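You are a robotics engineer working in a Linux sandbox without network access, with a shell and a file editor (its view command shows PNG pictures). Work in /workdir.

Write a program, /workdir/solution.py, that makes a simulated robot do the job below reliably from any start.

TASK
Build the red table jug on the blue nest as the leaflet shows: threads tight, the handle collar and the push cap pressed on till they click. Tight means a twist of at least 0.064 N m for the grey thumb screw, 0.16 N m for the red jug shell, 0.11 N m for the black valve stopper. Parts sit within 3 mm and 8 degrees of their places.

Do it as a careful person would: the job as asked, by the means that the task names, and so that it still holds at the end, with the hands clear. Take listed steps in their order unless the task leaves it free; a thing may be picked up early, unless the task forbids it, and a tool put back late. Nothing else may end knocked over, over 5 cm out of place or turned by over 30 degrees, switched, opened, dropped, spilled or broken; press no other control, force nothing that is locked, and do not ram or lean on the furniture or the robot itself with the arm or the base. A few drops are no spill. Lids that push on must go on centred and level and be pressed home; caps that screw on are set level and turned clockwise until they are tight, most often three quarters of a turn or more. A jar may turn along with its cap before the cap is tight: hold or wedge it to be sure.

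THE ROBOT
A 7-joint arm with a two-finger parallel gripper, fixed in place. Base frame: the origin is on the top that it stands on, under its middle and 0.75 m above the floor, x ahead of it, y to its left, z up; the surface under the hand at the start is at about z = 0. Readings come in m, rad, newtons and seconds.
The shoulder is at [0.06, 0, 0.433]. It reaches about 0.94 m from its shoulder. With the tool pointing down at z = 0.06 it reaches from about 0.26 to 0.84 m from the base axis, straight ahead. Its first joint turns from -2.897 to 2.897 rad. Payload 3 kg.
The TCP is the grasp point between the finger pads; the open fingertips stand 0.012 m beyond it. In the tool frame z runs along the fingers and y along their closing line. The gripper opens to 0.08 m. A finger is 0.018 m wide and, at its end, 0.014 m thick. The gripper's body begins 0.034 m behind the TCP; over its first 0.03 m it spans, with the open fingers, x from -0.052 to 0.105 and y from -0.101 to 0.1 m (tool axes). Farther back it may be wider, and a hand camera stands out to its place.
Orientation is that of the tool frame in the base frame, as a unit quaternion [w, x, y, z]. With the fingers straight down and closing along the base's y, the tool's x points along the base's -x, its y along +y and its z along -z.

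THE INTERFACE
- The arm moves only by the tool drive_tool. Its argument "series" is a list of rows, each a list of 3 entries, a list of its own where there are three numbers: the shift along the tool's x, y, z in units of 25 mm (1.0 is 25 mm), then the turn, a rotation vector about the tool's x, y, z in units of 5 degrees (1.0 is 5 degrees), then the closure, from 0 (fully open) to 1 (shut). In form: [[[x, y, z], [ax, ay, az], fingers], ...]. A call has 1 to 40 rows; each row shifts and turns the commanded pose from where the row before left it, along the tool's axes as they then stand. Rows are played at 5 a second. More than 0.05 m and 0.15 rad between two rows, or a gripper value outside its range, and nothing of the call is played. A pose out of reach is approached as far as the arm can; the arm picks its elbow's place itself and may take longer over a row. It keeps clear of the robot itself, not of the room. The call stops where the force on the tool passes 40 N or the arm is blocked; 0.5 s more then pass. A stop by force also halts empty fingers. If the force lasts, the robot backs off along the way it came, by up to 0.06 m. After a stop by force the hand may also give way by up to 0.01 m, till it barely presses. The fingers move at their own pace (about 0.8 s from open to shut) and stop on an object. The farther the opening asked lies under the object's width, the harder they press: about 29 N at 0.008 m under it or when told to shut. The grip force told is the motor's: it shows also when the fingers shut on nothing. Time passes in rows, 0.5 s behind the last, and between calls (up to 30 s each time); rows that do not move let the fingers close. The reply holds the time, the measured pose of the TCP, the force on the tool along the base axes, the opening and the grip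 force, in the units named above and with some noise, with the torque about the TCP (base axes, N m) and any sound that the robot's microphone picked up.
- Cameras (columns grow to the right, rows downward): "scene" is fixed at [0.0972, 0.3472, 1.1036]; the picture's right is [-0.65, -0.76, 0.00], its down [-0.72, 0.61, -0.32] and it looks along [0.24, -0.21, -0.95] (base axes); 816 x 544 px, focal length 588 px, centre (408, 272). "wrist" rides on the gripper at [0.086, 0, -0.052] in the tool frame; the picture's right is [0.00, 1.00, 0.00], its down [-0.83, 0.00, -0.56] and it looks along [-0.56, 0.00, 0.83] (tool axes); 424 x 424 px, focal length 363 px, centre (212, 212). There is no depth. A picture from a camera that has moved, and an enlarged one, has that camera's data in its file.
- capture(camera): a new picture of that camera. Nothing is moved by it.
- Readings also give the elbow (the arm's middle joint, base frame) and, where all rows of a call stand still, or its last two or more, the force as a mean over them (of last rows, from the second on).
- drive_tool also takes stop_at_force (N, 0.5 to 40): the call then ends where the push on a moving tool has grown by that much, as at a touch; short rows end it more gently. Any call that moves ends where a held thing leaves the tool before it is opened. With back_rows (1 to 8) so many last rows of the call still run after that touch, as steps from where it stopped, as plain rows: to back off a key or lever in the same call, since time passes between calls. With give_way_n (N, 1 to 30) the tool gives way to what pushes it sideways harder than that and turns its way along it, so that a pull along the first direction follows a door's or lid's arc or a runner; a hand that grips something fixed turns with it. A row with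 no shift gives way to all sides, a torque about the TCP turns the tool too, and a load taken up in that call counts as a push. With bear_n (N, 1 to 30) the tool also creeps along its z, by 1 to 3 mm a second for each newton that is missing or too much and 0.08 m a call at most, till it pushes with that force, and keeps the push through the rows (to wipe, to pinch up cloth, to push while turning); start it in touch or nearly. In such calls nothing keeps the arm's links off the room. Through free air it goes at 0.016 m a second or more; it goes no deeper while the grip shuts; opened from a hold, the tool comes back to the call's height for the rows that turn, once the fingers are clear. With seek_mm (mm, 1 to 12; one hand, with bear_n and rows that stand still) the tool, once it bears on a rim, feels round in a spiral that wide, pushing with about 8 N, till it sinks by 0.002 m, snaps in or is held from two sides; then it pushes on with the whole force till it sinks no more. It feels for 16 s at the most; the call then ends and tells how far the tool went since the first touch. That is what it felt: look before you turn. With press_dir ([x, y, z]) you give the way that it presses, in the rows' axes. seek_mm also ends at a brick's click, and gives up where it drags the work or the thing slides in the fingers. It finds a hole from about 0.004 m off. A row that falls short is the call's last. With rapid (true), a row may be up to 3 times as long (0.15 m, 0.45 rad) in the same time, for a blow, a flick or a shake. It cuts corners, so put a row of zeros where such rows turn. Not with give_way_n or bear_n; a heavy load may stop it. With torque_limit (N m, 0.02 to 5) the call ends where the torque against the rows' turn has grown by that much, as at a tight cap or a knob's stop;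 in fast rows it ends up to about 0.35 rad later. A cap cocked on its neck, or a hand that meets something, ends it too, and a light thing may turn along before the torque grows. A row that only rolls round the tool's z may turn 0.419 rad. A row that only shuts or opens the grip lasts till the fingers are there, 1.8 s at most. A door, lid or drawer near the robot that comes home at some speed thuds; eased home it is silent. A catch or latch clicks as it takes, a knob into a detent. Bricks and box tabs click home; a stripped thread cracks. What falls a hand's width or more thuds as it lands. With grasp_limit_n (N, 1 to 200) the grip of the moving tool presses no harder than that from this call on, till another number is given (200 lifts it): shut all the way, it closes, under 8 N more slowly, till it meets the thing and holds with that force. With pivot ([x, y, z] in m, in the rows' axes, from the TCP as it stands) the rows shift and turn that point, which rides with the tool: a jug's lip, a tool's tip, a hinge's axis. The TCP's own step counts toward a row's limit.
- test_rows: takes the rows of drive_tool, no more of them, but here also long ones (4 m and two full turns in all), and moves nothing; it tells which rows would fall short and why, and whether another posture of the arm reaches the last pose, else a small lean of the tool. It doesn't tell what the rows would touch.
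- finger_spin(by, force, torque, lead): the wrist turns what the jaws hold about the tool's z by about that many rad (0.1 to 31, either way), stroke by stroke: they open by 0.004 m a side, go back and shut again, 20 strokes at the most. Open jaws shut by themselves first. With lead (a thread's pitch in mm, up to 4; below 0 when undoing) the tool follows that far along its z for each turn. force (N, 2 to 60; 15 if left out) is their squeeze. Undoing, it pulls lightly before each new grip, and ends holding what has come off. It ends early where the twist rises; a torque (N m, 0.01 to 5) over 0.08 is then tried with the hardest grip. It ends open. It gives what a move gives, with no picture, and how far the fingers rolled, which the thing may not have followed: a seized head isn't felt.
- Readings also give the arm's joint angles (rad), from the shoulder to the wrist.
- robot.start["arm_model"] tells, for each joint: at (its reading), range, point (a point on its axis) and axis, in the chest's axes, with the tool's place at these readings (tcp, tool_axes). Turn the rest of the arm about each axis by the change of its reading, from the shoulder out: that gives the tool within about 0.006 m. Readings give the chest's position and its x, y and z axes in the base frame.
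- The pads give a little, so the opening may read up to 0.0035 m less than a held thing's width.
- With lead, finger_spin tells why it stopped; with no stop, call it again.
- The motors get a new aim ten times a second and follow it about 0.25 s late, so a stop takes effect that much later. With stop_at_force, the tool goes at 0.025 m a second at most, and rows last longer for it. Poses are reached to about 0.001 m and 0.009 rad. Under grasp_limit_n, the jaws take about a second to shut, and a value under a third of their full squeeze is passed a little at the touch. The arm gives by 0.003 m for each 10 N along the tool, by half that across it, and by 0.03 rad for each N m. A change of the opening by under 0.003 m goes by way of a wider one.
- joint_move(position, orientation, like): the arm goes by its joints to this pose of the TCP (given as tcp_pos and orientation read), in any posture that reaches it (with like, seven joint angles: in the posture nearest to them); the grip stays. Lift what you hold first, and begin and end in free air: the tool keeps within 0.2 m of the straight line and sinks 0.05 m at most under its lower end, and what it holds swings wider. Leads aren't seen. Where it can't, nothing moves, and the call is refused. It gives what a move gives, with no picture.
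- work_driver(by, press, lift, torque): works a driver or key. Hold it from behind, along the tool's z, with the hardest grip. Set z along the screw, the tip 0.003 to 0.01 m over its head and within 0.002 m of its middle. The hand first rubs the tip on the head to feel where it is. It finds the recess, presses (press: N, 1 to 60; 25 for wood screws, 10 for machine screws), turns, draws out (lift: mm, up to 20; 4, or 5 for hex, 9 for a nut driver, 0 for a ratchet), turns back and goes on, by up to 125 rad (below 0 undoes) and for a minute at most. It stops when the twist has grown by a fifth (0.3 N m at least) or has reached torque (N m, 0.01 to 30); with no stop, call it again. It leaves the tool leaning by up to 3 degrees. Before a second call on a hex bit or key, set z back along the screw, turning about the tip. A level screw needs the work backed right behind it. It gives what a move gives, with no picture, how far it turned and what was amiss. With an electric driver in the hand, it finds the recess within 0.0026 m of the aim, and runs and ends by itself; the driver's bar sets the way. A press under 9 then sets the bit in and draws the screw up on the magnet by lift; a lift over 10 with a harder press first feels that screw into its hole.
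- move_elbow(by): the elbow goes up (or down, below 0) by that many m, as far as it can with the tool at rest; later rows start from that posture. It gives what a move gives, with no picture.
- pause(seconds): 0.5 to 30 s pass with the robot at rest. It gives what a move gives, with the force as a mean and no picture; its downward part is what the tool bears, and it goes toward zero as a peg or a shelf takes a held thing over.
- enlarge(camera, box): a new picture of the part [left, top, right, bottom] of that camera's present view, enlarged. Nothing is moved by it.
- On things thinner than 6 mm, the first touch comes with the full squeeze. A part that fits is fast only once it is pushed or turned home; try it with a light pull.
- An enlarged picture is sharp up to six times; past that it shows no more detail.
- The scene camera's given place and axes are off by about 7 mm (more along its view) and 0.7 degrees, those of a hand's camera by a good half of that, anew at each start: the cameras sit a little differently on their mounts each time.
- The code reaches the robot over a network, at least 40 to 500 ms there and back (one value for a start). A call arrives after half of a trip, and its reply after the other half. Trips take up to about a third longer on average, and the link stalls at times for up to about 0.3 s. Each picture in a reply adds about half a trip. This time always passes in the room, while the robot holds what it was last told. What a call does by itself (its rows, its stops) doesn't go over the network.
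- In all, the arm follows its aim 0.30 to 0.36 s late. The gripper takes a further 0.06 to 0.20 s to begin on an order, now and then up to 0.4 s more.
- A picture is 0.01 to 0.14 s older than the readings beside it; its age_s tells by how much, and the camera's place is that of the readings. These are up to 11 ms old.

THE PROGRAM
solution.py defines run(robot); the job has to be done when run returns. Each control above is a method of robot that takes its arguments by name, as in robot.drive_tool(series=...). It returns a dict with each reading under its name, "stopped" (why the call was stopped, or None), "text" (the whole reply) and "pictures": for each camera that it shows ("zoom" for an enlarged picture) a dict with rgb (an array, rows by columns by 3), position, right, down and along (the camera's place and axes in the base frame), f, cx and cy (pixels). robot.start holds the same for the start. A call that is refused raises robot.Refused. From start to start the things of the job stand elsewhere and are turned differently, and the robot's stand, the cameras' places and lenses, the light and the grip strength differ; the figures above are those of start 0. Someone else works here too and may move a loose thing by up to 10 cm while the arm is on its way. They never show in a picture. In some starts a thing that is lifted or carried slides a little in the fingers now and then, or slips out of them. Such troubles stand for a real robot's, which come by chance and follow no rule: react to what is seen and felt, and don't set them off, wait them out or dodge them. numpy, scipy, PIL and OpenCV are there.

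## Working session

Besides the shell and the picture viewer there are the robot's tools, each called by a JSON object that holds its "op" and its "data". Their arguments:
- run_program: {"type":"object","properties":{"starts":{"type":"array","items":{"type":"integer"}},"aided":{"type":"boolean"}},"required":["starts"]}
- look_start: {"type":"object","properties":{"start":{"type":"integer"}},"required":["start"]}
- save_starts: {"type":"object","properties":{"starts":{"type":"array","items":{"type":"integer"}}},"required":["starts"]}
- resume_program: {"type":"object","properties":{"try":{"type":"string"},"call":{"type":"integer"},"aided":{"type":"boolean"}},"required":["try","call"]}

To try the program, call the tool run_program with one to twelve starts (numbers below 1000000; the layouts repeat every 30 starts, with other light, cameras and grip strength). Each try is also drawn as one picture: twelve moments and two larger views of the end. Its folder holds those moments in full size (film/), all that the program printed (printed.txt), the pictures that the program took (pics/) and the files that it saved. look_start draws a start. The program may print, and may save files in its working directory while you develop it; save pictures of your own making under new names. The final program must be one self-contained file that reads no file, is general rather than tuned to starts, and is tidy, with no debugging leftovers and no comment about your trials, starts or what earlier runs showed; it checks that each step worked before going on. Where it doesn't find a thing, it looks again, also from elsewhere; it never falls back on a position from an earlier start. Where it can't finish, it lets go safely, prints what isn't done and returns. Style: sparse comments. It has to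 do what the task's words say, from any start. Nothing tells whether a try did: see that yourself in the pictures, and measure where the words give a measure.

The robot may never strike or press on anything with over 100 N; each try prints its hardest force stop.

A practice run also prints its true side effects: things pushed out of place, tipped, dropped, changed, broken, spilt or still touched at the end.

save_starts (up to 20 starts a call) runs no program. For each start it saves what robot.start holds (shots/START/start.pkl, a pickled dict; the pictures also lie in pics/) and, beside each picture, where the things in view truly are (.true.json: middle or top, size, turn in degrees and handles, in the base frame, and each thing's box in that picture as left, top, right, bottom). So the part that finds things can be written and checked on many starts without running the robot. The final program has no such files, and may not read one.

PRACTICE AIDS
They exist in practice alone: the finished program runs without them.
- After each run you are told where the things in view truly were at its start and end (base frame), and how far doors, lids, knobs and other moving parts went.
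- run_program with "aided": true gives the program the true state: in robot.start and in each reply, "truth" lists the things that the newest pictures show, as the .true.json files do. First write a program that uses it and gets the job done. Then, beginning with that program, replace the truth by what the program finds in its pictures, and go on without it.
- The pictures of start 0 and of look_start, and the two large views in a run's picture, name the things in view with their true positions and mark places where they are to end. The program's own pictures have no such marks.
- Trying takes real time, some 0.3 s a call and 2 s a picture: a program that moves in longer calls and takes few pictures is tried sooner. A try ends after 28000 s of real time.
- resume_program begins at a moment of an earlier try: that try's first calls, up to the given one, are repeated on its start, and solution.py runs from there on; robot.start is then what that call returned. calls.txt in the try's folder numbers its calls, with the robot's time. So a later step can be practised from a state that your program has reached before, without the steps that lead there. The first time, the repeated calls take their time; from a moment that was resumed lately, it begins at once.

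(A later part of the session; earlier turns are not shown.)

View /workdir/view/s1.png

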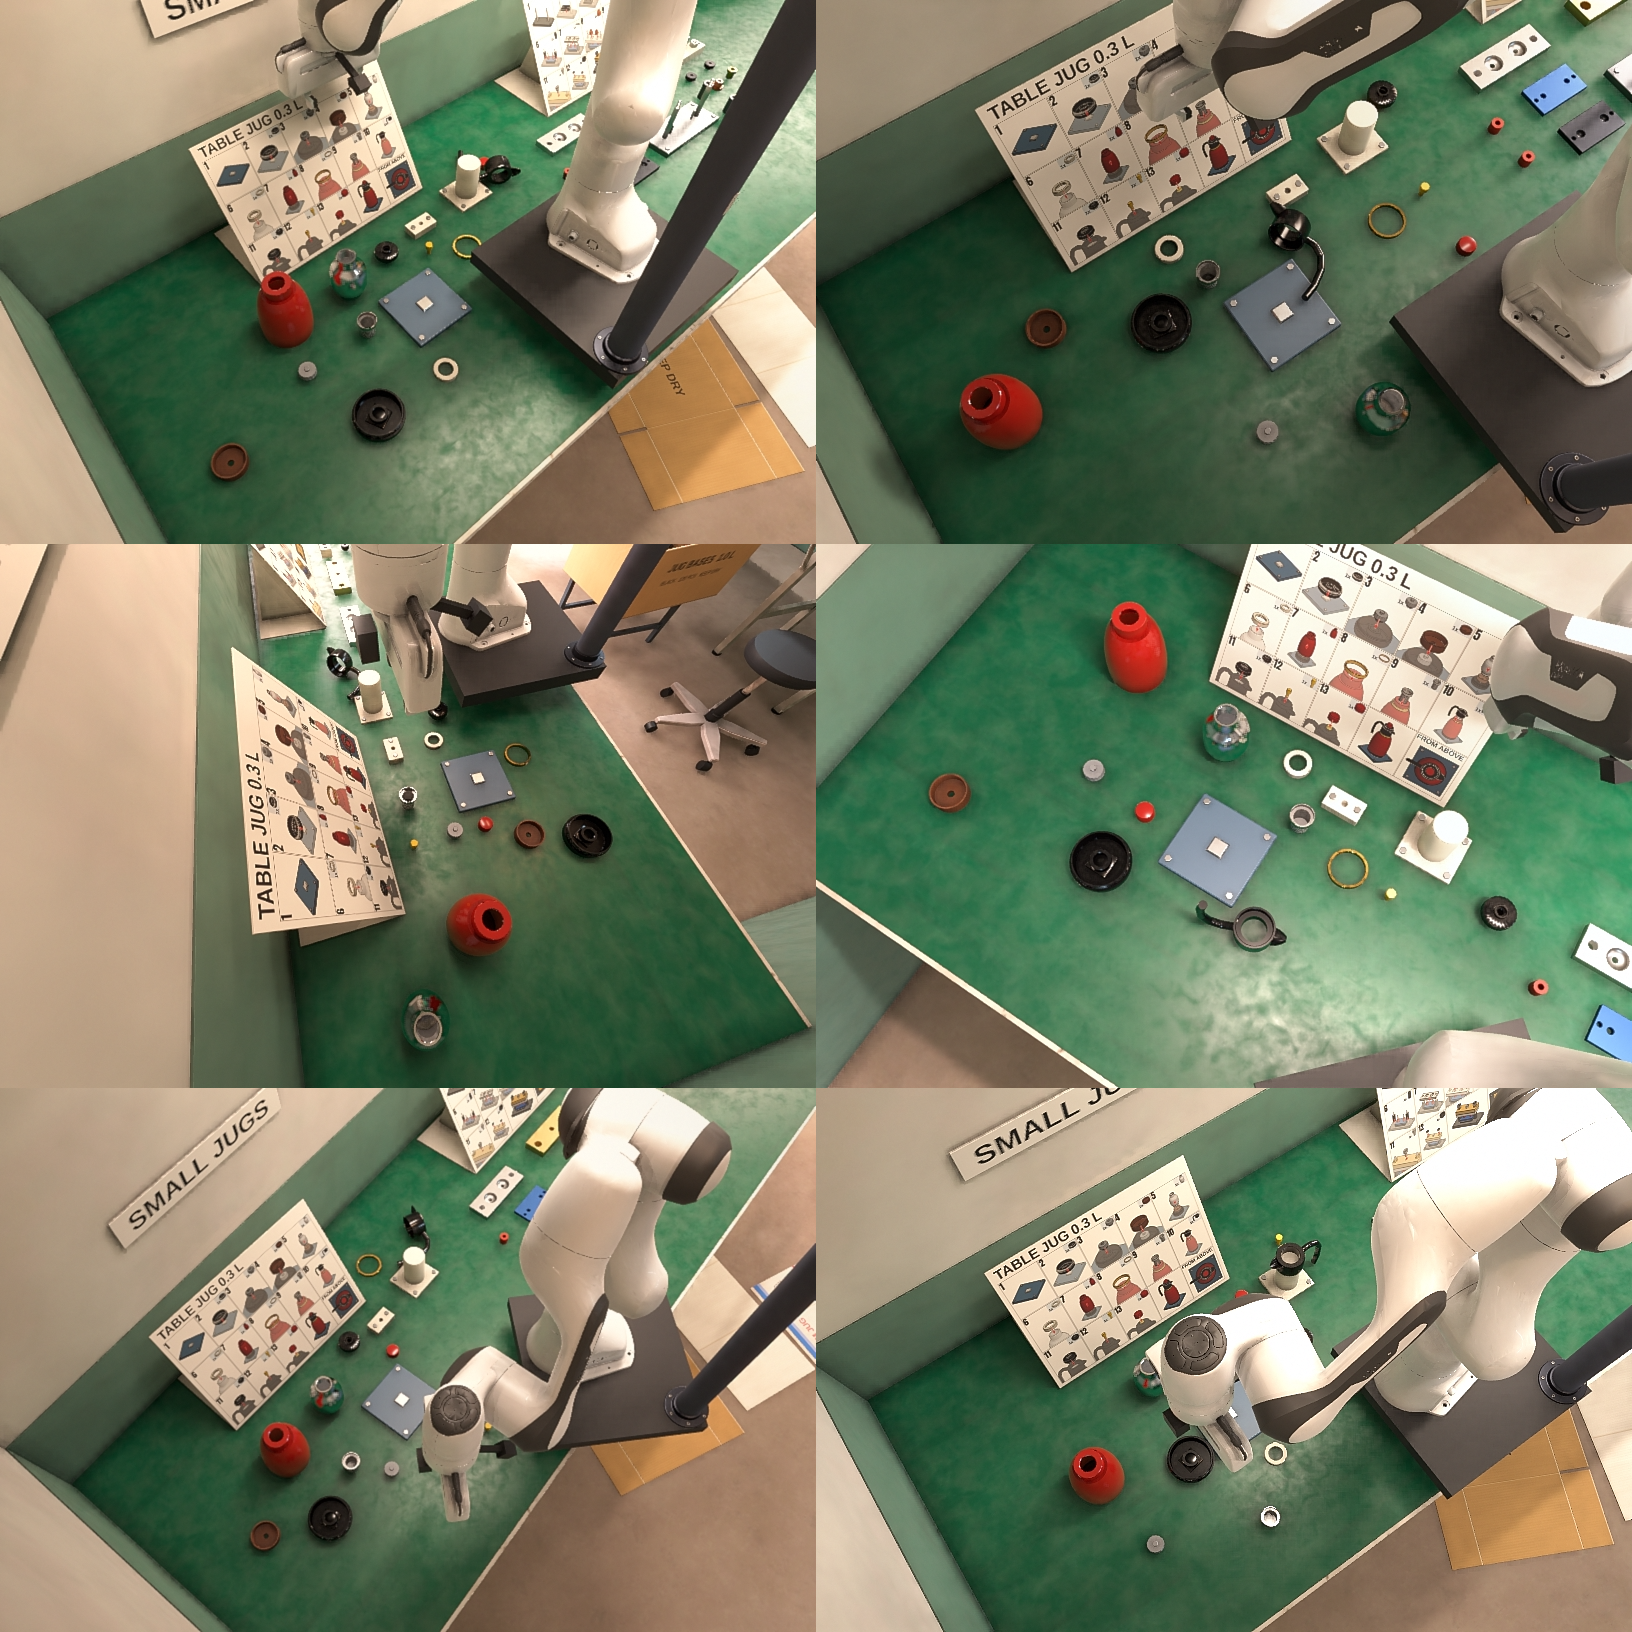

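```bash
cd /workdir; cat > dev/tab.py <<'E'
import json,pickle,collections
T=collections.defaultdict(dict)
for i in range(40):
    for c in ('scene','wrist'):
        for t in json.load(open(f'shots/{i}/pics/000_{c}.true.json'))['things']:
            T[t['name']][i]=t
for n,v in T.items():
    print(n,len(v))
    if len(v)>3:
      for i,t in sorted(v.items()):
        if i<30 or n=='jug leaflet': print('   ',i,t['centre'],t['size'],t['yaw'],t['tilt'],t['foot_top_z'],{k:x for k,x in t.items() if k not in('name','centre','size','yaw','tilt','foot_top_z','box')} or '')
E
python3 dev/tab.py
```

```text
black jug foot 40
    0 [0.35, 0.304, 0.013] [0.092, 0.092, 0.026] -129.0 0 [0.0, 0.026] 
    1 [0.601, -0.09, 0.013] [0.092, 0.092, 0.026] 9.0 0 [0.0, 0.026] 
    2 [0.458, 0.332, 0.013] [0.092, 0.092, 0.026] -60.0 0 [0.0, 0.026] 
    3 [0.452, 0.306, 0.013] [0.092, 0.092, 0.026] 126.0 0 [0.0, 0.026] 
    4 [0.428, 0.323, 0.013] [0.092, 0.092, 0.026] -155.0 0 [0.0, 0.026] 
    5 [0.397, 0.248, 0.013] [0.092, 0.092, 0.026] -24.0 0 [0.0, 0.026] 
    6 [0.033, 0.527, 0.013] [0.092, 0.092, 0.026] -65.0 0 [0.0, 0.026] 
    7 [0.343, 0.48, 0.013] [0.092, 0.092, 0.026] 169.0 0 [0.0, 0.026] 
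    8 [-0.01, 0.554, 0.013] [0.092, 0.092, 0.026] -155.0 0 [0.0, 0.026] 
    9 [0.495, 0.359, 0.013] [0.092, 0.092, 0.026] -136.0 0 [0.0, 0.026] 
    10 [0.582, 0.284, 0.013] [0.092, 0.092, 0.026] 150.0 0 [0.0, 0.026] 
    11 [0.482, -0.124, 0.013] [0.092, 0.092, 0.026] 100.0 0 [0.0, 0.026] 
    12 [0.381, 0.354, 0.013] [0.092, 0.092, 0.026] 163.0 0 [0.0, 0.026] 
    13 [0.246, 0.599, 0.013] [0.092, 0.092, 0.026] 110.0 0 [0.0, 0.026] 
    14 [0.36, 0.345, 0.013] [0.092, 0.092, 0.026] 67.0 0 [0.0, 0.026] 
    15 [0.484, 0.289, 0.013] [0.092, 0.092, 0.026] -105.0 0 [0.0, 0.026] 
    16 [0.408, 0.39, 0.013] [0.092, 0.092, 0.026] 54.0 0 [0.0, 0.026] 
    17 [0.644, 0.258, 0.013] [0.092, 0.092, 0.026] 132.0 0 [0.0, 0.026] 
    18 [0.448, 0.444, 0.013] [0.092, 0.092, 0.026] 11.0 0 [0.0, 0.026] 
    19 [0.658, -0.236, 0.013] [0.092, 0.092, 0.026] -98.0 0 [0.0, 0.026] 
    20 [0.582, 0.248, 0.013] [0.092, 0.092, 0.026] -137.0 0 [0.0, 0.026] 
    21 [0.239, 0.119, 0.013] [0.092, 0.092, 0.026] 30.0 0 [0.0, 0.026] 
    22 [0.606, 0.249, 0.013] [0.092, 0.092, 0.026] 80.0 0 [0.0, 0.026] 
    23 [0.557, 0.313, 0.013] [0.092, 0.092, 0.026] 138.0 0 [0.0, 0.026] 
    24 [0.372, 0.338, 0.013] [0.092, 0.092, 0.026] -78.0 0 [0.0, 0.026] 
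    25 [0.376, 0.419, 0.013] [0.092, 0.092, 0.026] 93.0 0 [0.0, 0.026] 
    26 [0.588, -0.155, 0.013] [0.092, 0.092, 0.026] -91.0 0 [0.0, 0.026] 
    27 [0.464, 0.458, 0.013] [0.092, 0.092, 0.026] 134.0 0 [0.0, 0.026] 
    28 [0.381, 0.328, 0.013] [0.092, 0.092, 0.026] 114.0 0 [0.0, 0.026] 
    29 [0.477, 0.421, 0.013] [0.092, 0.092, 0.026] 56.0 0 [0.0, 0.026] 
brown rubber cushion 38
    0 [0.73, 0.269, 0.01] [0.057, 0.057, 0.019] 9.0 0 [0.0, 0.019] 
    1 [0.719, -0.279, 0.01] [0.057, 0.057, 0.019] 83.0 0 [0.0, 0.019] 
    2 [0.505, 0.068, 0.01] [0.057, 0.057, 0.019] -103.0 0 [0.0, 0.019] 
    3 [0.438, 0.448, 0.01] [0.057, 0.057, 0.019] 64.0 0 [0.0, 0.019] 
    4 [0.523, 0.399, 0.01] [0.057, 0.057, 0.019] 42.0 0 [0.0, 0.019] 
    5 [0.48, -0.071, 0.01] [0.057, 0.057, 0.019] 133.0 0 [0.0, 0.019] 
    6 [0.122, 0.762, 0.01] [0.057, 0.057, 0.019] 62.0 0 [0.0, 0.019] 
    7 [0.433, 0.627, 0.01] [0.057, 0.057, 0.019] 161.0 0 [0.0, 0.019] 
    8 [0.1, 0.52, 0.01] [0.057, 0.057, 0.019] -98.0 0 [0.0, 0.019] 
    9 [0.653, 0.564, 0.01] [0.057, 0.057, 0.019] -173.0 0 [0.0, 0.019] 
    10 [0.715, 0.303, 0.01] [0.057, 0.057, 0.019] -144.0 0 [0.0, 0.019] 
    12 [0.497, 0.551, 0.01] [0.057, 0.057, 0.019] 5.0 0 [0.0, 0.019] 
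    13 [0.041, 0.598, 0.01] [0.057, 0.057, 0.019] -97.0 0 [0.0, 0.019] 
    14 [0.693, 0.535, 0.01] [0.057, 0.057, 0.019] 8.0 0 [0.0, 0.019] 
    15 [0.529, 0.441, 0.01] [0.057, 0.057, 0.019] -126.0 0 [0.0, 0.019] 
    16 [0.602, 0.429, 0.01] [0.057, 0.057, 0.019] -22.0 0 [0.0, 0.019] 
    17 [0.589, 0.423, 0.01] [0.057, 0.057, 0.019] -40.0 0 [0.0, 0.019] 
    18 [0.632, 0.359, 0.01] [0.057, 0.057, 0.019] 111.0 0 [0.0, 0.019] 
    19 [0.357, -0.418, 0.01] [0.057, 0.057, 0.019] -165.0 0 [0.0, 0.019] 
    20 [0.684, 0.345, 0.01] [0.057, 0.057, 0.019] 29.0 0 [0.0, 0.019] 
    21 [0.488, 0.388, 0.01] [0.057, 0.057, 0.019] 63.0 0 [0.0, 0.019] 
    22 [0.779, 0.251, 0.01] [0.057, 0.057, 0.019] 60.0 0 [0.0, 0.019] 
    23 [0.698, 0.227, 0.01] [0.057, 0.057, 0.019] -51.0 0 [0.0, 0.019] 
    24 [0.688, 0.378, 0.01] [0.057, 0.057, 0.019] -69.0 0 [0.0, 0.019] 
    25 [0.727, 0.4, 0.01] [0.057, 0.057, 0.019] 127.0 0 [0.0, 0.019] 
    27 [0.588, 0.282, 0.01] [0.057, 0.057, 0.019] -89.0 0 [0.0, 0.019] 
    28 [0.551, 0.402, 0.01] [0.057, 0.057, 0.019] 97.0 0 [0.0, 0.019] 
    29 [0.38, 0.348, 0.01] [0.057, 0.057, 0.019] 104.0 0 [0.0, 0.019] 
wide glass liner 40
    0 [0.629, 0.079, 0.056] [0.071, 0.071, 0.112] 28.0 0 [0.0, 0.112] 
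    1 [0.611, -0.263, 0.056] [0.071, 0.071, 0.112] 86.0 0 [0.0, 0.112] 
    2 [0.598, 0.201, 0.056] [0.071, 0.071, 0.112] 8.0 0 [0.0, 0.112] 
    3 [0.533, 0.12, 0.056] [0.071, 0.071, 0.112] -66.0 0 [0.0, 0.112] 
    4 [0.568, 0.117, 0.056] [0.071, 0.071, 0.112] 50.0 0 [0.0, 0.112] 
    5 [0.468, 0.051, 0.056] [0.071, 0.071, 0.112] 83.0 0 [0.0, 0.112] 
    6 [0.278, 0.408, 0.056] [0.071, 0.071, 0.112] 116.0 0 [0.0, 0.112] 
    7 [0.055, 0.296, 0.056] [0.071, 0.071, 0.112] 54.0 0 [0.0, 0.112] 
    8 [0.395, 0.753, 0.056] [0.071, 0.071, 0.112] -176.0 0 [0.0, 0.112] 
    9 [0.638, 0.138, 0.056] [0.071, 0.071, 0.112] -129.0 0 [0.0, 0.112] 
    10 [0.565, 0.029, 0.056] [0.071, 0.071, 0.112] -50.0 0 [0.0, 0.112] 
    11 [0.456, -0.295, 0.056] [0.071, 0.071, 0.112] -131.0 0 [0.0, 0.112] 
    12 [0.445, 0.043, 0.056] [0.071, 0.071, 0.112] 47.0 0 [0.0, 0.112] 
    13 [0.383, 0.595, 0.056] [0.071, 0.071, 0.112] 5.0 0 [0.0, 0.112] 
    14 [0.602, 0.215, 0.056] [0.071, 0.071, 0.112] -161.0 0 [0.0, 0.112] 
    15 [0.567, 0.17, 0.056] [0.071, 0.071, 0.112] 48.0 0 [0.0, 0.112] 
    16 [0.577, 0.077, 0.056] [0.071, 0.071, 0.112] 108.0 0 [0.0, 0.112] 
    17 [0.852, 0.348, 0.056] [0.071, 0.071, 0.112] -78.0 0 [0.0, 0.112] 
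    18 [0.592, 0.236, 0.056] [0.071, 0.071, 0.112] 122.0 0 [0.0, 0.112] 
    19 [0.498, -0.252, 0.056] [0.071, 0.071, 0.112] -34.0 0 [0.0, 0.112] 
    20 [0.735, 0.161, 0.056] [0.071, 0.071, 0.112] 154.0 0 [0.0, 0.112] 
    21 [0.727, 0.368, 0.056] [0.071, 0.071, 0.112] -95.0 0 [0.0, 0.112] 
    22 [0.647, 0.108, 0.056] [0.071, 0.071, 0.112] 129.0 0 [0.0, 0.112] 
    23 [0.617, 0.176, 0.056] [0.071, 0.071, 0.112] -157.0 0 [0.0, 0.112] 
    24 [0.513, 0.431, 0.056] [0.071, 0.071, 0.112] 27.0 0 [0.0, 0.112] 
    25 [0.617, 0.211, 0.056] [0.071, 0.071, 0.112] -49.0 0 [0.0, 0.112] 
    26 [0.523, -0.345, 0.056] [0.071, 0.071, 0.112] -52.0 0 [0.0, 0.112] 
    27 [0.74, 0.54, 0.056] [0.071, 0.071, 0.112] -139.0 0 [0.0, 0.112] 
    28 [0.553, 0.219, 0.056] [0.071, 0.071, 0.112] 163.0 0 [0.0, 0.112] 
    29 [0.686, 0.568, 0.056] [0.071, 0.071, 0.112] 108.0 0 [0.0, 0.112] 
white neck gasket 40
    0 [0.543, -0.019, 0.006] [0.044, 0.044, 0.011] -49.0 0 [0.0, 0.011] 
    1 [0.309, -0.191, 0.006] [0.044, 0.044, 0.011] -162.0 0 [0.0, 0.011] 
    2 [0.342, 0.266, 0.006] [0.044, 0.044, 0.011] -123.0 0 [0.0, 0.011] 
    3 [0.317, 0.02, 0.006] [0.044, 0.044, 0.011] -146.0 0 [0.0, 0.011] 
    4 [0.36, 0.231, 0.006] [0.044, 0.044, 0.011] -130.0 0 [0.0, 0.011] 
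    5 [0.303, 0.163, 0.006] [0.044, 0.044, 0.011] 104.0 0 [0.0, 0.011] 
    6 [0.027, 0.38, 0.006] [0.044, 0.044, 0.011] -63.0 0 [0.0, 0.011] 
    7 [0.44, 0.405, 0.006] [0.044, 0.044, 0.011] 96.0 0 [0.0, 0.011] 
    8 [0.215, 0.241, 0.006] [0.044, 0.044, 0.011] -67.0 0 [0.0, 0.011] 
    9 [0.586, 0.035, 0.006] [0.044, 0.044, 0.011] -1.0 0 [0.0, 0.011] 
    10 [0.331, 0.124, 0.006] [0.044, 0.044, 0.011] -46.0 0 [0.0, 0.011] 
    11 [0.34, -0.04, 0.006] [0.044, 0.044, 0.011] -73.0 0 [0.0, 0.011] 
    12 [0.499, 0.148, 0.006] [0.044, 0.044, 0.011] 154.0 0 [0.0, 0.011] 
    13 [0.073, 0.36, 0.006] [0.044, 0.044, 0.011] -177.0 0 [0.0, 0.011] 
    14 [0.327, 0.223, 0.006] [0.044, 0.044, 0.011] 58.0 0 [0.0, 0.011] 
    15 [0.484, -0.062, 0.006] [0.044, 0.044, 0.011] -26.0 0 [0.0, 0.011] 
    16 [0.358, 0.26, 0.006] [0.044, 0.044, 0.011] 100.0 0 [0.0, 0.011] 
    17 [0.372, 0.399, 0.006] [0.044, 0.044, 0.011] -90.0 0 [0.0, 0.011] 
    18 [0.333, 0.306, 0.006] [0.044, 0.044, 0.011] -6.0 0 [0.0, 0.011] 
    19 [0.267, -0.144, 0.006] [0.044, 0.044, 0.011] 101.0 0 [0.0, 0.011] 
    20 [0.391, 0.047, 0.006] [0.044, 0.044, 0.011] -89.0 0 [0.0, 0.011] 
    21 [0.603, 0.087, 0.006] [0.044, 0.044, 0.011] -87.0 0 [0.0, 0.011] 
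    22 [0.377, 0.182, 0.006] [0.044, 0.044, 0.011] 41.0 0 [0.0, 0.011] 
    23 [0.331, 0.329, 0.006] [0.044, 0.044, 0.011] -107.0 0 [0.0, 0.011] 
    24 [0.331, -0.009, 0.006] [0.044, 0.044, 0.011] -142.0 0 [0.0, 0.011] 
    25 [0.263, 0.15, 0.006] [0.044, 0.044, 0.011] 27.0 0 [0.0, 0.011] 
    26 [0.259, -0.225, 0.006] [0.044, 0.044, 0.011] -8.0 0 [0.0, 0.011] 
    27 [0.515, 0.361, 0.006] [0.044, 0.044, 0.011] 17.0 0 [0.0, 0.011] 
    28 [0.448, -0.038, 0.006] [0.044, 0.044, 0.011] 114.0 0 [0.0, 0.011] 
    29 [0.534, 0.119, 0.006] [0.044, 0.044, 0.011] 121.0 0 [0.0, 0.011] 
gold trim ring 38
    0 [0.274, -0.005, 0.005] [0.06, 0.06, 0.009] -158.0 0 [0.0, 0.009] 
    1 [0.258, -0.064, 0.005] [0.06, 0.06, 0.009] -155.0 0 [0.0, 0.009] 
    2 [0.273, 0.152, 0.005] [0.06, 0.06, 0.009] -148.0 0 [0.0, 0.009] 
    3 [0.475, 0.024, 0.005] [0.06, 0.06, 0.009] -70.0 0 [0.0, 0.009] 
    4 [0.284, 0.032, 0.005] [0.06, 0.06, 0.009] -97.0 0 [0.0, 0.009] 
    5 [0.189, 0.113, 0.005] [0.06, 0.06, 0.009] 3.0 0 [0.0, 0.009] 
    6 [0.212, 0.155, 0.005] [0.06, 0.06, 0.009] -87.0 0 [0.0, 0.009] 
    7 [0.288, 0.09, 0.005] [0.06, 0.06, 0.009] -70.0 0 [0.0, 0.009] 
    8 [0.039, 0.331, 0.005] [0.06, 0.06, 0.009] -92.0 0 [0.0, 0.009] 
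    9 [0.406, 0.007, 0.005] [0.06, 0.06, 0.009] 136.0 0 [0.0, 0.009] 
    10 [0.444, -0.314, 0.005] [0.06, 0.06, 0.009] 108.0 0 [0.0, 0.009] 
    12 [0.219, 0.297, 0.005] [0.06, 0.06, 0.009] 4.0 0 [0.0, 0.009] 
    13 [0.308, 0.265, 0.005] [0.06, 0.06, 0.009] -135.0 0 [0.0, 0.009] 
    14 [0.292, 0.05, 0.005] [0.06, 0.06, 0.009] -47.0 0 [0.0, 0.009] 
    15 [0.328, -0.015, 0.005] [0.06, 0.06, 0.009] 125.0 0 [0.0, 0.009] 
    16 [0.282, 0.168, 0.005] [0.06, 0.06, 0.009] -10.0 0 [0.0, 0.009] 
    17 [0.491, -0.163, 0.005] [0.06, 0.06, 0.009] -34.0 0 [0.0, 0.009] 
    18 [0.268, 0.094, 0.005] [0.06, 0.06, 0.009] -70.0 0 [0.0, 0.009] 
    19 [0.243, -0.292, 0.005] [0.06, 0.06, 0.009] -81.0 0 [0.0, 0.009] 
    20 [0.386, 0.237, 0.005] [0.06, 0.06, 0.009] -122.0 0 [0.0, 0.009] 
    21 [0.23, -0.038, 0.005] [0.06, 0.06, 0.009] -125.0 0 [0.0, 0.009] 
    22 [0.353, 0.053, 0.005] [0.06, 0.06, 0.009] -173.0 0 [0.0, 0.009] 
    23 [0.327, -0.003, 0.005] [0.06, 0.06, 0.009] -139.0 0 [0.0, 0.009] 
    24 [0.581, 0.225, 0.005] [0.06, 0.06, 0.009] -36.0 0 [0.0, 0.009] 
    25 [0.505, 0.114, 0.005] [0.06, 0.06, 0.009] 158.0 0 [0.0, 0.009] 
    26 [0.256, -0.309, 0.005] [0.06, 0.06, 0.009] 16.0 0 [0.0, 0.009] 
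    27 [0.358, 0.222, 0.005] [0.06, 0.06, 0.009] 47.0 0 [0.0, 0.009] 
    28 [0.185, 0.082, 0.005] [0.06, 0.06, 0.009] -2.0 0 [0.0, 0.009] 
    29 [0.339, 0.036, 0.005] [0.06, 0.06, 0.009] -13.0 0 [0.0, 0.009] 
steel tea strainer 39
    0 [0.41, -0.316, 0.023] [0.036, 0.036, 0.045] -58.0 0 [0.0, 0.045] 
    1 [0.514, -0.282, 0.023] [0.036, 0.036, 0.045] 34.0 0 [0.0, 0.045] 
    2 [0.299, -0.099, 0.023] [0.036, 0.036, 0.045] 17.0 0 [0.0, 0.045] 
    3 [0.315, 0.326, 0.023] [0.036, 0.036, 0.045] 144.0 0 [0.0, 0.045] 
    4 [0.285, -0.104, 0.023] [0.036, 0.036, 0.045] -11.0 0 [0.0, 0.045] 
    5 [0.129, -0.166, 0.023] [0.036, 0.036, 0.045] 166.0 0 [0.0, 0.045] 
    6 [0.18, 0.438, 0.023] [0.036, 0.036, 0.045] 123.0 0 [0.0, 0.045] 
    7 [0.363, 0.382, 0.023] [0.036, 0.036, 0.045] -173.0 0 [0.0, 0.045] 
    8 [0.318, 0.384, 0.023] [0.036, 0.036, 0.045] -39.0 0 [0.0, 0.045] 
    9 [0.489, 0.058, 0.023] [0.036, 0.036, 0.045] -160.0 0 [0.0, 0.045] 
    10 [0.527, 0.179, 0.023] [0.036, 0.036, 0.045] -95.0 0 [0.0, 0.045] 
    11 [0.424, 0.055, 0.023] [0.036, 0.036, 0.045] -43.0 0 [0.0, 0.045] 
    12 [0.209, 0.087, 0.023] [0.036, 0.036, 0.045] -113.0 0 [0.0, 0.045] 
    13 [0.262, 0.348, 0.023] [0.036, 0.036, 0.045] 34.0 0 [0.0, 0.045] 
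    14 [0.451, 0.292, 0.023] [0.036, 0.036, 0.045] -36.0 0 [0.0, 0.045] 
    15 [0.484, 0.045, 0.023] [0.036, 0.036, 0.045] 97.0 0 [0.0, 0.045] 
    16 [0.639, 0.274, 0.023] [0.036, 0.036, 0.045] 83.0 0 [0.0, 0.045] 
    17 [0.449, 0.079, 0.023] [0.036, 0.036, 0.045] -161.0 0 [0.0, 0.045] 
    18 [0.254, 0.242, 0.023] [0.036, 0.036, 0.045] -105.0 0 [0.0, 0.045] 
    19 [0.451, -0.378, 0.023] [0.036, 0.036, 0.045] 158.0 0 [0.0, 0.045] 
    20 [0.569, 0.025, 0.023] [0.036, 0.036, 0.045] 63.0 0 [0.0, 0.045] 
    21 [0.322, 0.045, 0.023] [0.036, 0.036, 0.045] 120.0 0 [0.0, 0.045] 
    22 [0.6, 0.028, 0.023] [0.036, 0.036, 0.045] -17.0 0 [0.0, 0.045] 
    23 [0.491, 0.051, 0.023] [0.036, 0.036, 0.045] -80.0 0 [0.0, 0.045] 
    24 [0.494, 0.249, 0.023] [0.036, 0.036, 0.045] 90.0 0 [0.0, 0.045] 
    25 [0.492, 0.359, 0.023] [0.036, 0.036, 0.045] 23.0 0 [0.0, 0.045] 
    26 [0.401, -0.409, 0.023] [0.036, 0.036, 0.045] -146.0 0 [0.0, 0.045] 
    27 [0.391, 0.099, 0.023] [0.036, 0.036, 0.045] -177.0 0 [0.0, 0.045] 
    28 [0.236, 0.253, 0.023] [0.036, 0.036, 0.045] -17.0 0 [0.0, 0.045] 
    29 [0.432, 0.098, 0.023] [0.036, 0.036, 0.045] -111.0 0 [0.0, 0.045] 
yellow valve pin 39
    0 [0.466, 0.007, 0.015] [0.014, 0.014, 0.03] 8.0 0 [0.0, 0.03] 
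    2 [0.547, 0.004, 0.015] [0.014, 0.014, 0.03] 121.0 0 [0.0, 0.03] 
    3 [0.279, 0.212, 0.015] [0.014, 0.014, 0.03] 157.0 0 [0.0, 0.03] 
    4 [0.483, 0.154, 0.015] [0.014, 0.014, 0.03] -32.0 0 [0.0, 0.03] 
    5 [0.412, -0.11, 0.015] [0.014, 0.014, 0.03] 93.0 0 [0.0, 0.03] 
    6 [0.253, 0.225, 0.015] [0.014, 0.014, 0.03] -23.0 0 [0.0, 0.03] 
    7 [0.295, 0.014, 0.015] [0.014, 0.014, 0.03] -163.0 0 [0.0, 0.03] 
    8 [0.333, 0.481, 0.015] [0.014, 0.014, 0.03] 105.0 0 [0.0, 0.03] 
    9 [0.351, -0.038, 0.015] [0.014, 0.014, 0.03] -95.0 0 [0.0, 0.03] 
    10 [0.231, 0.133, 0.015] [0.014, 0.014, 0.03] -6.0 0 [0.0, 0.03] 
    11 [0.059, -0.413, 0.015] [0.014, 0.014, 0.03] -112.0 0 [0.0, 0.03] 
    12 [0.561, 0.128, 0.015] [0.014, 0.014, 0.03] 26.0 0 [0.0, 0.03] 
    13 [0.214, 0.399, 0.015] [0.014, 0.014, 0.03] 46.0 0 [0.0, 0.03] 
    14 [0.491, 0.003, 0.015] [0.014, 0.014, 0.03] -70.0 0 [0.0, 0.03] 
    15 [0.503, 0.12, 0.015] [0.014, 0.014, 0.03] 47.0 0 [0.0, 0.03] 
    16 [0.619, 0.141, 0.015] [0.014, 0.014, 0.03] -132.0 0 [0.0, 0.03] 
    17 [0.544, -0.202, 0.015] [0.014, 0.014, 0.03] -6.0 0 [0.0, 0.03] 
    18 [0.46, 0.136, 0.015] [0.014, 0.014, 0.03] -105.0 0 [0.0, 0.03] 
    19 [0.566, -0.345, 0.015] [0.014, 0.014, 0.03] 106.0 0 [0.0, 0.03] 
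    20 [0.605, 0.097, 0.015] [0.014, 0.014, 0.03] 165.0 0 [0.0, 0.03] 
    21 [0.256, 0.019, 0.015] [0.014, 0.014, 0.03] 155.0 0 [0.0, 0.03] 
    22 [0.495, 0.059, 0.015] [0.014, 0.014, 0.03] 145.0 0 [0.0, 0.03] 
    23 [0.401, 0.024, 0.015] [0.014, 0.014, 0.03] 87.0 0 [0.0, 0.03] 
    24 [0.267, -0.094, 0.015] [0.014, 0.014, 0.03] -2.0 0 [0.0, 0.03] 
    25 [0.574, 0.151, 0.015] [0.014, 0.014, 0.03] -163.0 0 [0.0, 0.03] 
    26 [0.323, -0.142, 0.015] [0.014, 0.014, 0.03] -170.0 0 [0.0, 0.03] 
    27 [0.486, -0.204, 0.015] [0.014, 0.014, 0.03] -90.0 0 [0.0, 0.03] 
    28 [0.544, 0.062, 0.015] [0.014, 0.014, 0.03] 11.0 0 [0.0, 0.03] 
    29 [0.611, 0.241, 0.015] [0.014, 0.014, 0.03] -47.0 0 [0.0, 0.03] 
grey thumb screw 40
    0 [0.581, 0.301, 0.013] [0.032, 0.032, 0.025] 46.0 0 [0.0, 0.025] 
    1 [0.72, -0.003, 0.013] [0.032, 0.032, 0.025] -32.0 0 [0.0, 0.025] 
    2 [0.56, 0.436, 0.013] [0.032, 0.032, 0.025] 156.0 0 [0.0, 0.025] 
    3 [0.696, 0.226, 0.013] [0.032, 0.032, 0.025] 90.0 0 [0.0, 0.025] 
    4 [0.65, 0.383, 0.013] [0.032, 0.032, 0.025] -41.0 0 [0.0, 0.025] 
    5 [0.448, 0.165, 0.013] [0.032, 0.032, 0.025] 33.0 0 [0.0, 0.025] 
    6 [0.178, 0.574, 0.013] [0.032, 0.032, 0.025] -59.0 0 [0.0, 0.025] 
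    7 [0.122, 0.442, 0.013] [0.032, 0.032, 0.025] -109.0 0 [0.0, 0.025] 
    8 [0.244, 0.473, 0.013] [0.032, 0.032, 0.025] 167.0 0 [0.0, 0.025] 
    9 [0.641, 0.345, 0.013] [0.032, 0.032, 0.025] 48.0 0 [0.0, 0.025] 
    10 [0.446, 0.198, 0.013] [0.032, 0.032, 0.025] 138.0 0 [0.0, 0.025] 
    11 [0.624, -0.028, 0.013] [0.032, 0.032, 0.025] 42.0 0 [0.0, 0.025] 
    12 [0.476, 0.271, 0.013] [0.032, 0.032, 0.025] -114.0 0 [0.0, 0.025] 
    13 [0.371, 0.731, 0.013] [0.032, 0.032, 0.025] 148.0 0 [0.0, 0.025] 
    14 [0.806, 0.243, 0.013] [0.032, 0.032, 0.025] -162.0 0 [0.0, 0.025] 
    15 [0.666, 0.317, 0.013] [0.032, 0.032, 0.025] 49.0 0 [0.0, 0.025] 
    16 [0.532, 0.275, 0.013] [0.032, 0.032, 0.025] -60.0 0 [0.0, 0.025] 
    17 [0.719, 0.327, 0.013] [0.032, 0.032, 0.025] -28.0 0 [0.0, 0.025] 
    18 [0.629, 0.504, 0.013] [0.032, 0.032, 0.025] -142.0 0 [0.0, 0.025] 
    19 [0.393, -0.118, 0.013] [0.032, 0.032, 0.025] 152.0 0 [0.0, 0.025] 
    20 [0.407, 0.336, 0.013] [0.032, 0.032, 0.025] -31.0 0 [0.0, 0.025] 
    21 [0.476, 0.226, 0.013] [0.032, 0.032, 0.025] -91.0 0 [0.0, 0.025] 
    22 [0.563, 0.389, 0.013] [0.032, 0.032, 0.025] 103.0 0 [0.0, 0.025] 
    23 [0.624, 0.379, 0.013] [0.032, 0.032, 0.025] 80.0 0 [0.0, 0.025] 
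    24 [0.588, 0.389, 0.013] [0.032, 0.032, 0.025] -172.0 0 [0.0, 0.025] 
    25 [0.632, 0.322, 0.013] [0.032, 0.032, 0.025] -42.0 0 [0.0, 0.025] 
    26 [0.61, -0.28, 0.013] [0.032, 0.032, 0.025] 105.0 0 [0.0, 0.025] 
    27 [0.754, 0.202, 0.013] [0.032, 0.032, 0.025] -169.0 0 [0.0, 0.025] 
    28 [0.727, 0.313, 0.013] [0.032, 0.032, 0.025] -27.0 0 [0.0, 0.025] 
    29 [0.58, 0.504, 0.013] [0.032, 0.032, 0.025] -132.0 0 [0.0, 0.025] 
red jug shell 40
    0 [0.834, 0.141, 0.072] [0.098, 0.098, 0.143] 133.0 0 [0.0, 0.143] 
    1 [0.839, -0.276, 0.072] [0.098, 0.098, 0.143] -21.0 0 [0.0, 0.143] 
    2 [0.817, 0.288, 0.072] [0.098, 0.098, 0.143] 172.0 0 [0.0, 0.143] 
    3 [0.759, 0.387, 0.072] [0.098, 0.098, 0.143] 102.0 0 [0.0, 0.143] 
    4 [0.706, 0.223, 0.072] [0.098, 0.098, 0.143] 139.0 0 [0.0, 0.143] 
    5 [0.742, 0.134, 0.072] [0.098, 0.098, 0.143] -117.0 0 [0.0, 0.143] 
    6 [0.285, 0.547, 0.072] [0.098, 0.098, 0.143] 176.0 0 [0.0, 0.143] 
    7 [0.35, 0.736, 0.072] [0.098, 0.098, 0.143] 90.0 0 [0.0, 0.143] 
    8 [0.273, 0.652, 0.072] [0.098, 0.098, 0.143] -103.0 0 [0.0, 0.143] 
    9 [0.811, 0.245, 0.072] [0.098, 0.098, 0.143] -122.0 0 [0.0, 0.143] 
    10 [0.663, 0.138, 0.072] [0.098, 0.098, 0.143] 42.0 0 [0.0, 0.143] 
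    11 [0.646, -0.191, 0.072] [0.098, 0.098, 0.143] -138.0 0 [0.0, 0.143] 
    12 [0.643, 0.294, 0.072] [0.098, 0.098, 0.143] 17.0 0 [0.0, 0.143] 
    13 [0.156, 0.744, 0.072] [0.098, 0.098, 0.143] -113.0 0 [0.0, 0.143] 
    14 [0.692, 0.315, 0.072] [0.098, 0.098, 0.143] -137.0 0 [0.0, 0.143] 
    15 [0.808, 0.253, 0.072] [0.098, 0.098, 0.143] -163.0 0 [0.0, 0.143] 
    16 [0.775, 0.328, 0.072] [0.098, 0.098, 0.143] 70.0 0 [0.0, 0.143] 
    17 [0.578, 0.129, 0.072] [0.098, 0.098, 0.143] 76.0 0 [0.0, 0.143] 
    18 [0.788, 0.316, 0.072] [0.098, 0.098, 0.143] -138.0 0 [0.0, 0.143] 
    19 [0.775, -0.465, 0.072] [0.098, 0.098, 0.143] -114.0 0 [0.0, 0.143] 
    20 [0.851, 0.267, 0.072] [0.098, 0.098, 0.143] -157.0 0 [0.0, 0.143] 
    21 [0.67, 0.189, 0.072] [0.098, 0.098, 0.143] -168.0 0 [0.0, 0.143] 
    22 [0.885, 0.325, 0.072] [0.098, 0.098, 0.143] 68.0 0 [0.0, 0.143] 
    23 [0.76, 0.36, 0.072] [0.098, 0.098, 0.143] -96.0 0 [0.0, 0.143] 
    24 [0.78, 0.302, 0.072] [0.098, 0.098, 0.143] 64.0 0 [0.0, 0.143] 
    25 [0.803, 0.289, 0.072] [0.098, 0.098, 0.143] 34.0 0 [0.0, 0.143] 
    26 [0.646, -0.386, 0.072] [0.098, 0.098, 0.143] -179.0 0 [0.0, 0.143] 
    27 [0.634, 0.135, 0.072] [0.098, 0.098, 0.143] 138.0 0 [0.0, 0.143] 
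    28 [0.75, 0.141, 0.072] [0.098, 0.098, 0.143] 133.0 0 [0.0, 0.143] 
    29 [0.851, 0.327, 0.072] [0.098, 0.098, 0.143] -123.0 0 [0.0, 0.143] 
black handle collar 40
    0 [0.362, -0.246, 0.063] [0.132, 0.059, 0.112] 45.0 0 [0.007, 0.119] 
    1 [0.039, -0.428, 0.025] [0.132, 0.059, 0.112] 161.0 91 [-0.025, 0.075] 
    2 [0.362, -0.176, 0.063] [0.132, 0.059, 0.112] 45.0 0 [0.007, 0.119] 
    3 [0.302, -0.034, 0.031] [0.132, 0.059, 0.112] -157.0 96 [-0.017, 0.079] 
    4 [0.331, -0.297, 0.025] [0.132, 0.059, 0.112] 79.0 91 [-0.025, 0.075] 
    5 [0.311, -0.348, 0.028] [0.132, 0.059, 0.112] -171.0 86 [-0.026, 0.082] 
    6 [0.359, -0.041, 0.025] [0.132, 0.059, 0.112] -123.0 90 [-0.017, 0.068] 
    7 [0.32, 0.261, 0.037] [0.132, 0.059, 0.112] 22.0 108 [-0.032, 0.107] 
    8 [0.392, -0.005, 0.03] [0.132, 0.059, 0.112] -41.0 99 [-0.029, 0.09] 
    9 [0.353, 0.181, 0.054] [0.132, 0.059, 0.112] -115.0 180 [-0.002, 0.11] 
    10 [0.349, -0.37, 0.026] [0.132, 0.059, 0.112] -69.0 90 [-0.017, 0.068] 
    11 [0.082, -0.33, 0.063] [0.132, 0.059, 0.112] 0.0 0 [0.007, 0.119] 
    12 [0.256, -0.14, 0.063] [0.132, 0.059, 0.112] 45.0 0 [0.007, 0.119] 
    13 [0.381, 0.107, 0.024] [0.132, 0.059, 0.112] 104.0 91 [-0.025, 0.074] 
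    14 [0.362, -0.176, 0.063] [0.132, 0.059, 0.112] 45.0 0 [0.007, 0.119] 
    15 [0.404, -0.259, 0.025] [0.132, 0.059, 0.112] 72.0 91 [-0.025, 0.075] 
    16 [0.441, -0.295, 0.025] [0.132, 0.059, 0.112] -99.0 91 [-0.025, 0.075] 
    17 [0.397, -0.14, 0.063] [0.132, 0.059, 0.112] 45.0 0 [0.007, 0.119] 
    18 [0.389, -0.202, 0.025] [0.132, 0.059, 0.112] 72.0 91 [-0.025, 0.075] 
    19 [0.087, -0.52, 0.026] [0.132, 0.059, 0.112] -90.0 90 [-0.017, 0.068] 
    20 [0.432, -0.285, 0.025] [0.132, 0.059, 0.112] 23.0 91 [-0.025, 0.075] 
    21 [0.554, 0.041, 0.025] [0.132, 0.059, 0.112] 42.0 91 [-0.025, 0.075] 
    22 [0.53, -0.075, 0.013] [0.132, 0.059, 0.112] -120.0 37 [-0.074, 0.1] 
    23 [0.332, 0.192, 0.032] [0.132, 0.059, 0.112] -157.0 97 [-0.017, 0.081] 
    24 [0.437, -0.218, 0.025] [0.132, 0.059, 0.112] -125.0 91 [-0.025, 0.075] 
    25 [0.347, -0.257, 0.025] [0.132, 0.059, 0.112] -94.0 91 [-0.025, 0.075] 
    26 [0.345, -0.37, 0.058] [0.132, 0.059, 0.112] 72.0 170 [-0.01, 0.126] 
    27 [0.479, -0.038, 0.025] [0.132, 0.059, 0.112] 23.0 91 [-0.025, 0.075] 
    28 [0.301, -0.145, 0.015] [0.132, 0.059, 0.112] 9.0 43 [-0.072, 0.102] 
    29 [0.362, -0.105, 0.063] [0.132, 0.059, 0.112] 45.0 0 [0.007, 0.119] 
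black valve stopper 39
    0 [0.258, -0.122, 0.014] [0.049, 0.049, 0.028] -137.0 0 [0.0, 0.028] 
    1 [0.409, -0.269, 0.014] [0.049, 0.049, 0.028] 6.0 0 [0.0, 0.028] 
    3 [0.22, 0.255, 0.014] [0.049, 0.049, 0.028] -158.0 0 [0.0, 0.028] 
    4 [0.506, 0.009, 0.014] [0.049, 0.049, 0.028] -173.0 0 [0.0, 0.028] 
    5 [0.222, -0.128, 0.014] [0.049, 0.049, 0.028] 174.0 0 [0.0, 0.028] 
    6 [0.301, 0.299, 0.014] [0.049, 0.049, 0.028] -11.0 0 [0.0, 0.028] 
    7 [0.473, -0.043, 0.014] [0.049, 0.049, 0.028] 27.0 0 [0.0, 0.028] 
    8 [0.18, 0.162, 0.014] [0.049, 0.049, 0.028] -157.0 0 [0.0, 0.028] 
    9 [0.292, -0.183, 0.014] [0.049, 0.049, 0.028] 78.0 0 [0.0, 0.028] 
    10 [0.509, -0.11, 0.014] [0.049, 0.049, 0.028] 135.0 0 [0.0, 0.028] 
    11 [0.158, -0.202, 0.014] [0.049, 0.049, 0.028] 167.0 0 [0.0, 0.028] 
    12 [0.237, -0.011, 0.014] [0.049, 0.049, 0.028] -131.0 0 [0.0, 0.028] 
    13 [0.029, 0.466, 0.014] [0.049, 0.049, 0.028] 29.0 0 [0.0, 0.028] 
    14 [0.332, -0.028, 0.014] [0.049, 0.049, 0.028] 37.0 0 [0.0, 0.028] 
    15 [0.259, 0.19, 0.014] [0.049, 0.049, 0.028] -125.0 0 [0.0, 0.028] 
    16 [0.392, -0.053, 0.014] [0.049, 0.049, 0.028] -112.0 0 [0.0, 0.028] 
    17 [0.302, 0.064, 0.014] [0.049, 0.049, 0.028] 166.0 0 [0.0, 0.028] 
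    18 [0.291, -0.072, 0.014] [0.049, 0.049, 0.028] -29.0 0 [0.0, 0.028] 
    19 [0.094, -0.307, 0.014] [0.049, 0.049, 0.028] -119.0 0 [0.0, 0.028] 
    20 [0.466, -0.025, 0.014] [0.049, 0.049, 0.028] 48.0 0 [0.0, 0.028] 
    21 [0.367, -0.019, 0.014] [0.049, 0.049, 0.028] 4.0 0 [0.0, 0.028] 
    22 [0.534, -0.253, 0.014] [0.049, 0.049, 0.028] 118.0 0 [0.0, 0.028] 
    23 [0.214, -0.005, 0.014] [0.049, 0.049, 0.028] -47.0 0 [0.0, 0.028] 
    24 [0.243, 0.059, 0.014] [0.049, 0.049, 0.028] 137.0 0 [0.0, 0.028] 
    25 [0.262, -0.041, 0.014] [0.049, 0.049, 0.028] -177.0 0 [0.0, 0.028] 
    26 [0.378, -0.126, 0.014] [0.049, 0.049, 0.028] 162.0 0 [0.0, 0.028] 
    27 [0.299, 0.047, 0.014] [0.049, 0.049, 0.028] 5.0 0 [0.0, 0.028] 
    28 [0.448, 0.116, 0.014] [0.049, 0.049, 0.028] -26.0 2 [0.0, 0.029] 
    29 [0.306, 0.209, 0.014] [0.049, 0.049, 0.028] 137.0 0 [0.0, 0.028] 
red push cap 40
    0 [0.331, -0.147, 0.009] [0.029, 0.029, 0.018] 20.0 0 [0.0, 0.018] 
    1 [0.262, -0.266, 0.009] [0.029, 0.029, 0.018] 8.0 0 [0.0, 0.018] 
    2 [0.337, -0.005, 0.009] [0.029, 0.029, 0.018] 38.0 0 [0.0, 0.018] 
    3 [0.4, -0.229, 0.009] [0.029, 0.029, 0.018] 43.0 0 [0.0, 0.018] 
    4 [0.299, 0.204, 0.009] [0.029, 0.029, 0.018] -57.0 0 [0.0, 0.018] 
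    5 [0.356, -0.086, 0.009] [0.029, 0.029, 0.018] 145.0 0 [0.0, 0.018] 
    6 [0.368, -0.043, 0.009] [0.029, 0.029, 0.018] -154.0 0 [0.0, 0.018] 
    7 [0.183, 0.016, 0.009] [0.029, 0.029, 0.018] -70.0 0 [0.0, 0.018] 
    8 [0.177, 0.475, 0.009] [0.029, 0.029, 0.018] 170.0 0 [0.0, 0.018] 
    9 [0.559, 0.282, 0.009] [0.029, 0.029, 0.018] 94.0 0 [0.0, 0.018] 
    10 [0.413, -0.077, 0.009] [0.029, 0.029, 0.018] 10.0 0 [0.0, 0.018] 
    11 [0.201, -0.35, 0.009] [0.029, 0.029, 0.018] 14.0 0 [0.0, 0.018] 
    12 [0.362, -0.075, 0.009] [0.029, 0.029, 0.018] 79.0 0 [0.0, 0.018] 
    13 [0.323, 0.439, 0.009] [0.029, 0.029, 0.018] -79.0 0 [0.0, 0.018] 
    14 [0.525, 0.036, 0.009] [0.029, 0.029, 0.018] -44.0 0 [0.0, 0.018] 
    15 [0.238, 0.048, 0.009] [0.029, 0.029, 0.018] 170.0 0 [0.0, 0.018] 
    16 [0.536, -0.011, 0.009] [0.029, 0.029, 0.018] -144.0 0 [0.0, 0.018] 
    17 [0.335, 0.174, 0.009] [0.029, 0.029, 0.018] -113.0 0 [0.0, 0.018] 
    18 [0.342, 0.03, 0.009] [0.029, 0.029, 0.018] -79.0 0 [0.0, 0.018] 
    19 [-0.021, -0.335, 0.009] [0.029, 0.029, 0.018] 143.0 0 [0.0, 0.018] 
    20 [0.254, -0.083, 0.009] [0.029, 0.029, 0.018] 66.0 0 [0.0, 0.018] 
    21 [0.275, -0.134, 0.009] [0.029, 0.029, 0.018] 42.0 0 [0.0, 0.018] 
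    22 [0.47, -0.312, 0.009] [0.029, 0.029, 0.018] -141.0 0 [0.0, 0.018] 
    23 [0.289, 0.059, 0.009] [0.029, 0.029, 0.018] -118.0 0 [0.0, 0.018] 
    24 [0.485, 0.09, 0.009] [0.029, 0.029, 0.018] -125.0 0 [0.0, 0.018] 
    25 [0.288, 0.086, 0.009] [0.029, 0.029, 0.018] 42.0 0 [0.0, 0.018] 
    26 [0.124, -0.309, 0.009] [0.029, 0.029, 0.018] -156.0 0 [0.0, 0.018] 
    27 [0.294, 0.26, 0.009] [0.029, 0.029, 0.018] 129.0 0 [0.0, 0.018] 
    28 [0.357, -0.012, 0.009] [0.029, 0.029, 0.018] -140.0 0 [0.0, 0.018] 
    29 [0.538, -0.188, 0.009] [0.029, 0.029, 0.018] 111.0 0 [0.0, 0.018] 
jug leaflet 30
    0 [0.667, -0.138, 0.133] [0.42, 0.193, 0.265] -135.0 0 [0.0, 0.265] 
    1 [0.452, -0.493, 0.133] [0.42, 0.193, 0.265] -180.0 0 [0.0, 0.265] 
    3 [0.606, -0.075, 0.133] [0.42, 0.193, 0.265] -135.0 0 [0.0, 0.265] 
    4 [0.702, -0.063, 0.133] [0.42, 0.193, 0.265] -137.0 0 [0.0, 0.265] 
    5 [0.586, -0.176, 0.133] [0.42, 0.193, 0.265] -135.0 0 [0.0, 0.265] 
    6 [0.491, 0.33, 0.133] [0.42, 0.193, 0.265] -88.0 0 [0.0, 0.265] 
    7 [0.589, 0.34, 0.133] [0.42, 0.193, 0.265] -90.0 0 [0.0, 0.265] 
    8 [0.482, 0.392, 0.133] [0.42, 0.193, 0.265] -89.0 0 [0.0, 0.265] 
    9 [0.682, -0.08, 0.133] [0.42, 0.193, 0.265] -134.0 0 [0.0, 0.265] 
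    12 [0.56, -0.065, 0.133] [0.42, 0.193, 0.265] -135.0 0 [0.0, 0.265] 
    14 [0.684, -0.058, 0.133] [0.42, 0.193, 0.265] -134.0 0 [0.0, 0.265] 
    15 [0.655, -0.1, 0.133] [0.42, 0.193, 0.265] -134.0 0 [0.0, 0.265] 
    17 [0.724, -0.021, 0.133] [0.42, 0.193, 0.265] -137.0 0 [0.0, 0.265] 
    19 [0.408, -0.58, 0.133] [0.42, 0.193, 0.265] -177.0 0 [0.0, 0.265] 
    20 [0.727, -0.105, 0.133] [0.42, 0.193, 0.265] -135.0 0 [0.0, 0.265] 
    21 [0.651, -0.104, 0.133] [0.42, 0.193, 0.265] -135.0 0 [0.0, 0.265] 
    22 [0.764, -0.064, 0.133] [0.42, 0.193, 0.265] -137.0 0 [0.0, 0.265] 
    23 [0.651, -0.037, 0.133] [0.42, 0.193, 0.265] -136.0 0 [0.0, 0.265] 
    24 [0.672, -0.03, 0.133] [0.42, 0.193, 0.265] -135.0 0 [0.0, 0.265] 
    25 [0.663, -0.031, 0.133] [0.42, 0.193, 0.265] -133.0 0 [0.0, 0.265] 
    26 [0.405, -0.581, 0.133] [0.42, 0.193, 0.265] -177.0 0 [0.0, 0.265] 
    28 [0.586, -0.105, 0.133] [0.42, 0.193, 0.265] -135.0 0 [0.0, 0.265] 
    30 [0.667, -0.138, 0.133] [0.42, 0.193, 0.265] -135.0 0 [0.0, 0.265] 
    31 [0.452, -0.493, 0.133] [0.42, 0.193, 0.265] -180.0 0 [0.0, 0.265] 
    33 [0.606, -0.075, 0.133] [0.42, 0.193, 0.265] -135.0 0 [0.0, 0.265] 
    34 [0.702, -0.063, 0.133] [0.42, 0.193, 0.265] -137.0 0 [0.0, 0.265] 
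    35 [0.586, -0.176, 0.133] [0.42, 0.193, 0.265] -135.0 0 [0.0, 0.265] 
    36 [0.491, 0.33, 0.133] [0.42, 0.193, 0.265] -88.0 0 [0.0, 0.265] 
    37 [0.589, 0.34, 0.133] [0.42, 0.193, 0.265] -90.0 0 [0.0, 0.265] 
    39 [0.682, -0.08, 0.133] [0.42, 0.193, 0.265] -134.0 0 [0.0, 0.265] 
red buffer 8
    9 [0.18, -0.202, 0.011] [0.02, 0.02, 0.022] -135.0 0 [0.0, 0.022] 
    17 [0.18, -0.202, 0.011] [0.02, 0.02, 0.022] -135.0 0 [0.0, 0.022] 
    19 [-0.115, -0.32, 0.011] [0.02, 0.02, 0.022] -180.0 0 [0.0, 0.022] 
    20 [0.127, -0.219, 0.011] [0.02, 0.02, 0.022] -135.0 0 [0.0, 0.022] 
    24 [0.11, -0.202, 0.011] [0.02, 0.02, 0.022] -135.0 0 [0.0, 0.022] 
    25 [0.11, -0.202, 0.011] [0.02, 0.02, 0.022] -135.0 0 [0.0, 0.022] 
silver core plate 5
    9 [0.173, -0.343, 0.008] [0.16, 0.056, 0.016] -135.0 0 [0.0, 0.016] 
    17 [0.173, -0.343, 0.008] [0.16, 0.056, 0.016] -135.0 0 [0.0, 0.016] 
    20 [0.173, -0.414, 0.008] [0.16, 0.056, 0.016] -135.0 0 [0.0, 0.016] 
    24 [0.102, -0.343, 0.008] [0.16, 0.056, 0.016] -135.0 0 [0.0, 0.016] 
```

```bash
cd /workdir; cat > solution.py <<'E'
import os, sys, numpy as np
from PIL import Image
def run(robot):
    print(os.getcwd(), os.path.exists('/workdir/dev'), os.listdir('.'))
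    print([m for m in dir(robot) if not m.startswith('_')])
    print(robot.start.get('truth'))
    r = robot.joint_move(position=[0.2,-0.35,0.45], orientation=[0,0,1,0])
    print(r['text'])
    r = robot.capture(camera='scene')
    print(r.keys(), r['text'])
    boxes=[[420,0,720,260]]
    for x in (420,490,560,630):
        for y in (0,70,140):
            boxes.append([x,y,x+136,y+91])
    for b in boxes:
        r = robot.enlarge(camera='scene', box=b)
        z=r['pictures']['zoom']
        print(b, z['rgb'].shape, z['f'], z['cx'], z['cy'], r['time'])
E
```

```text
(no output)
```

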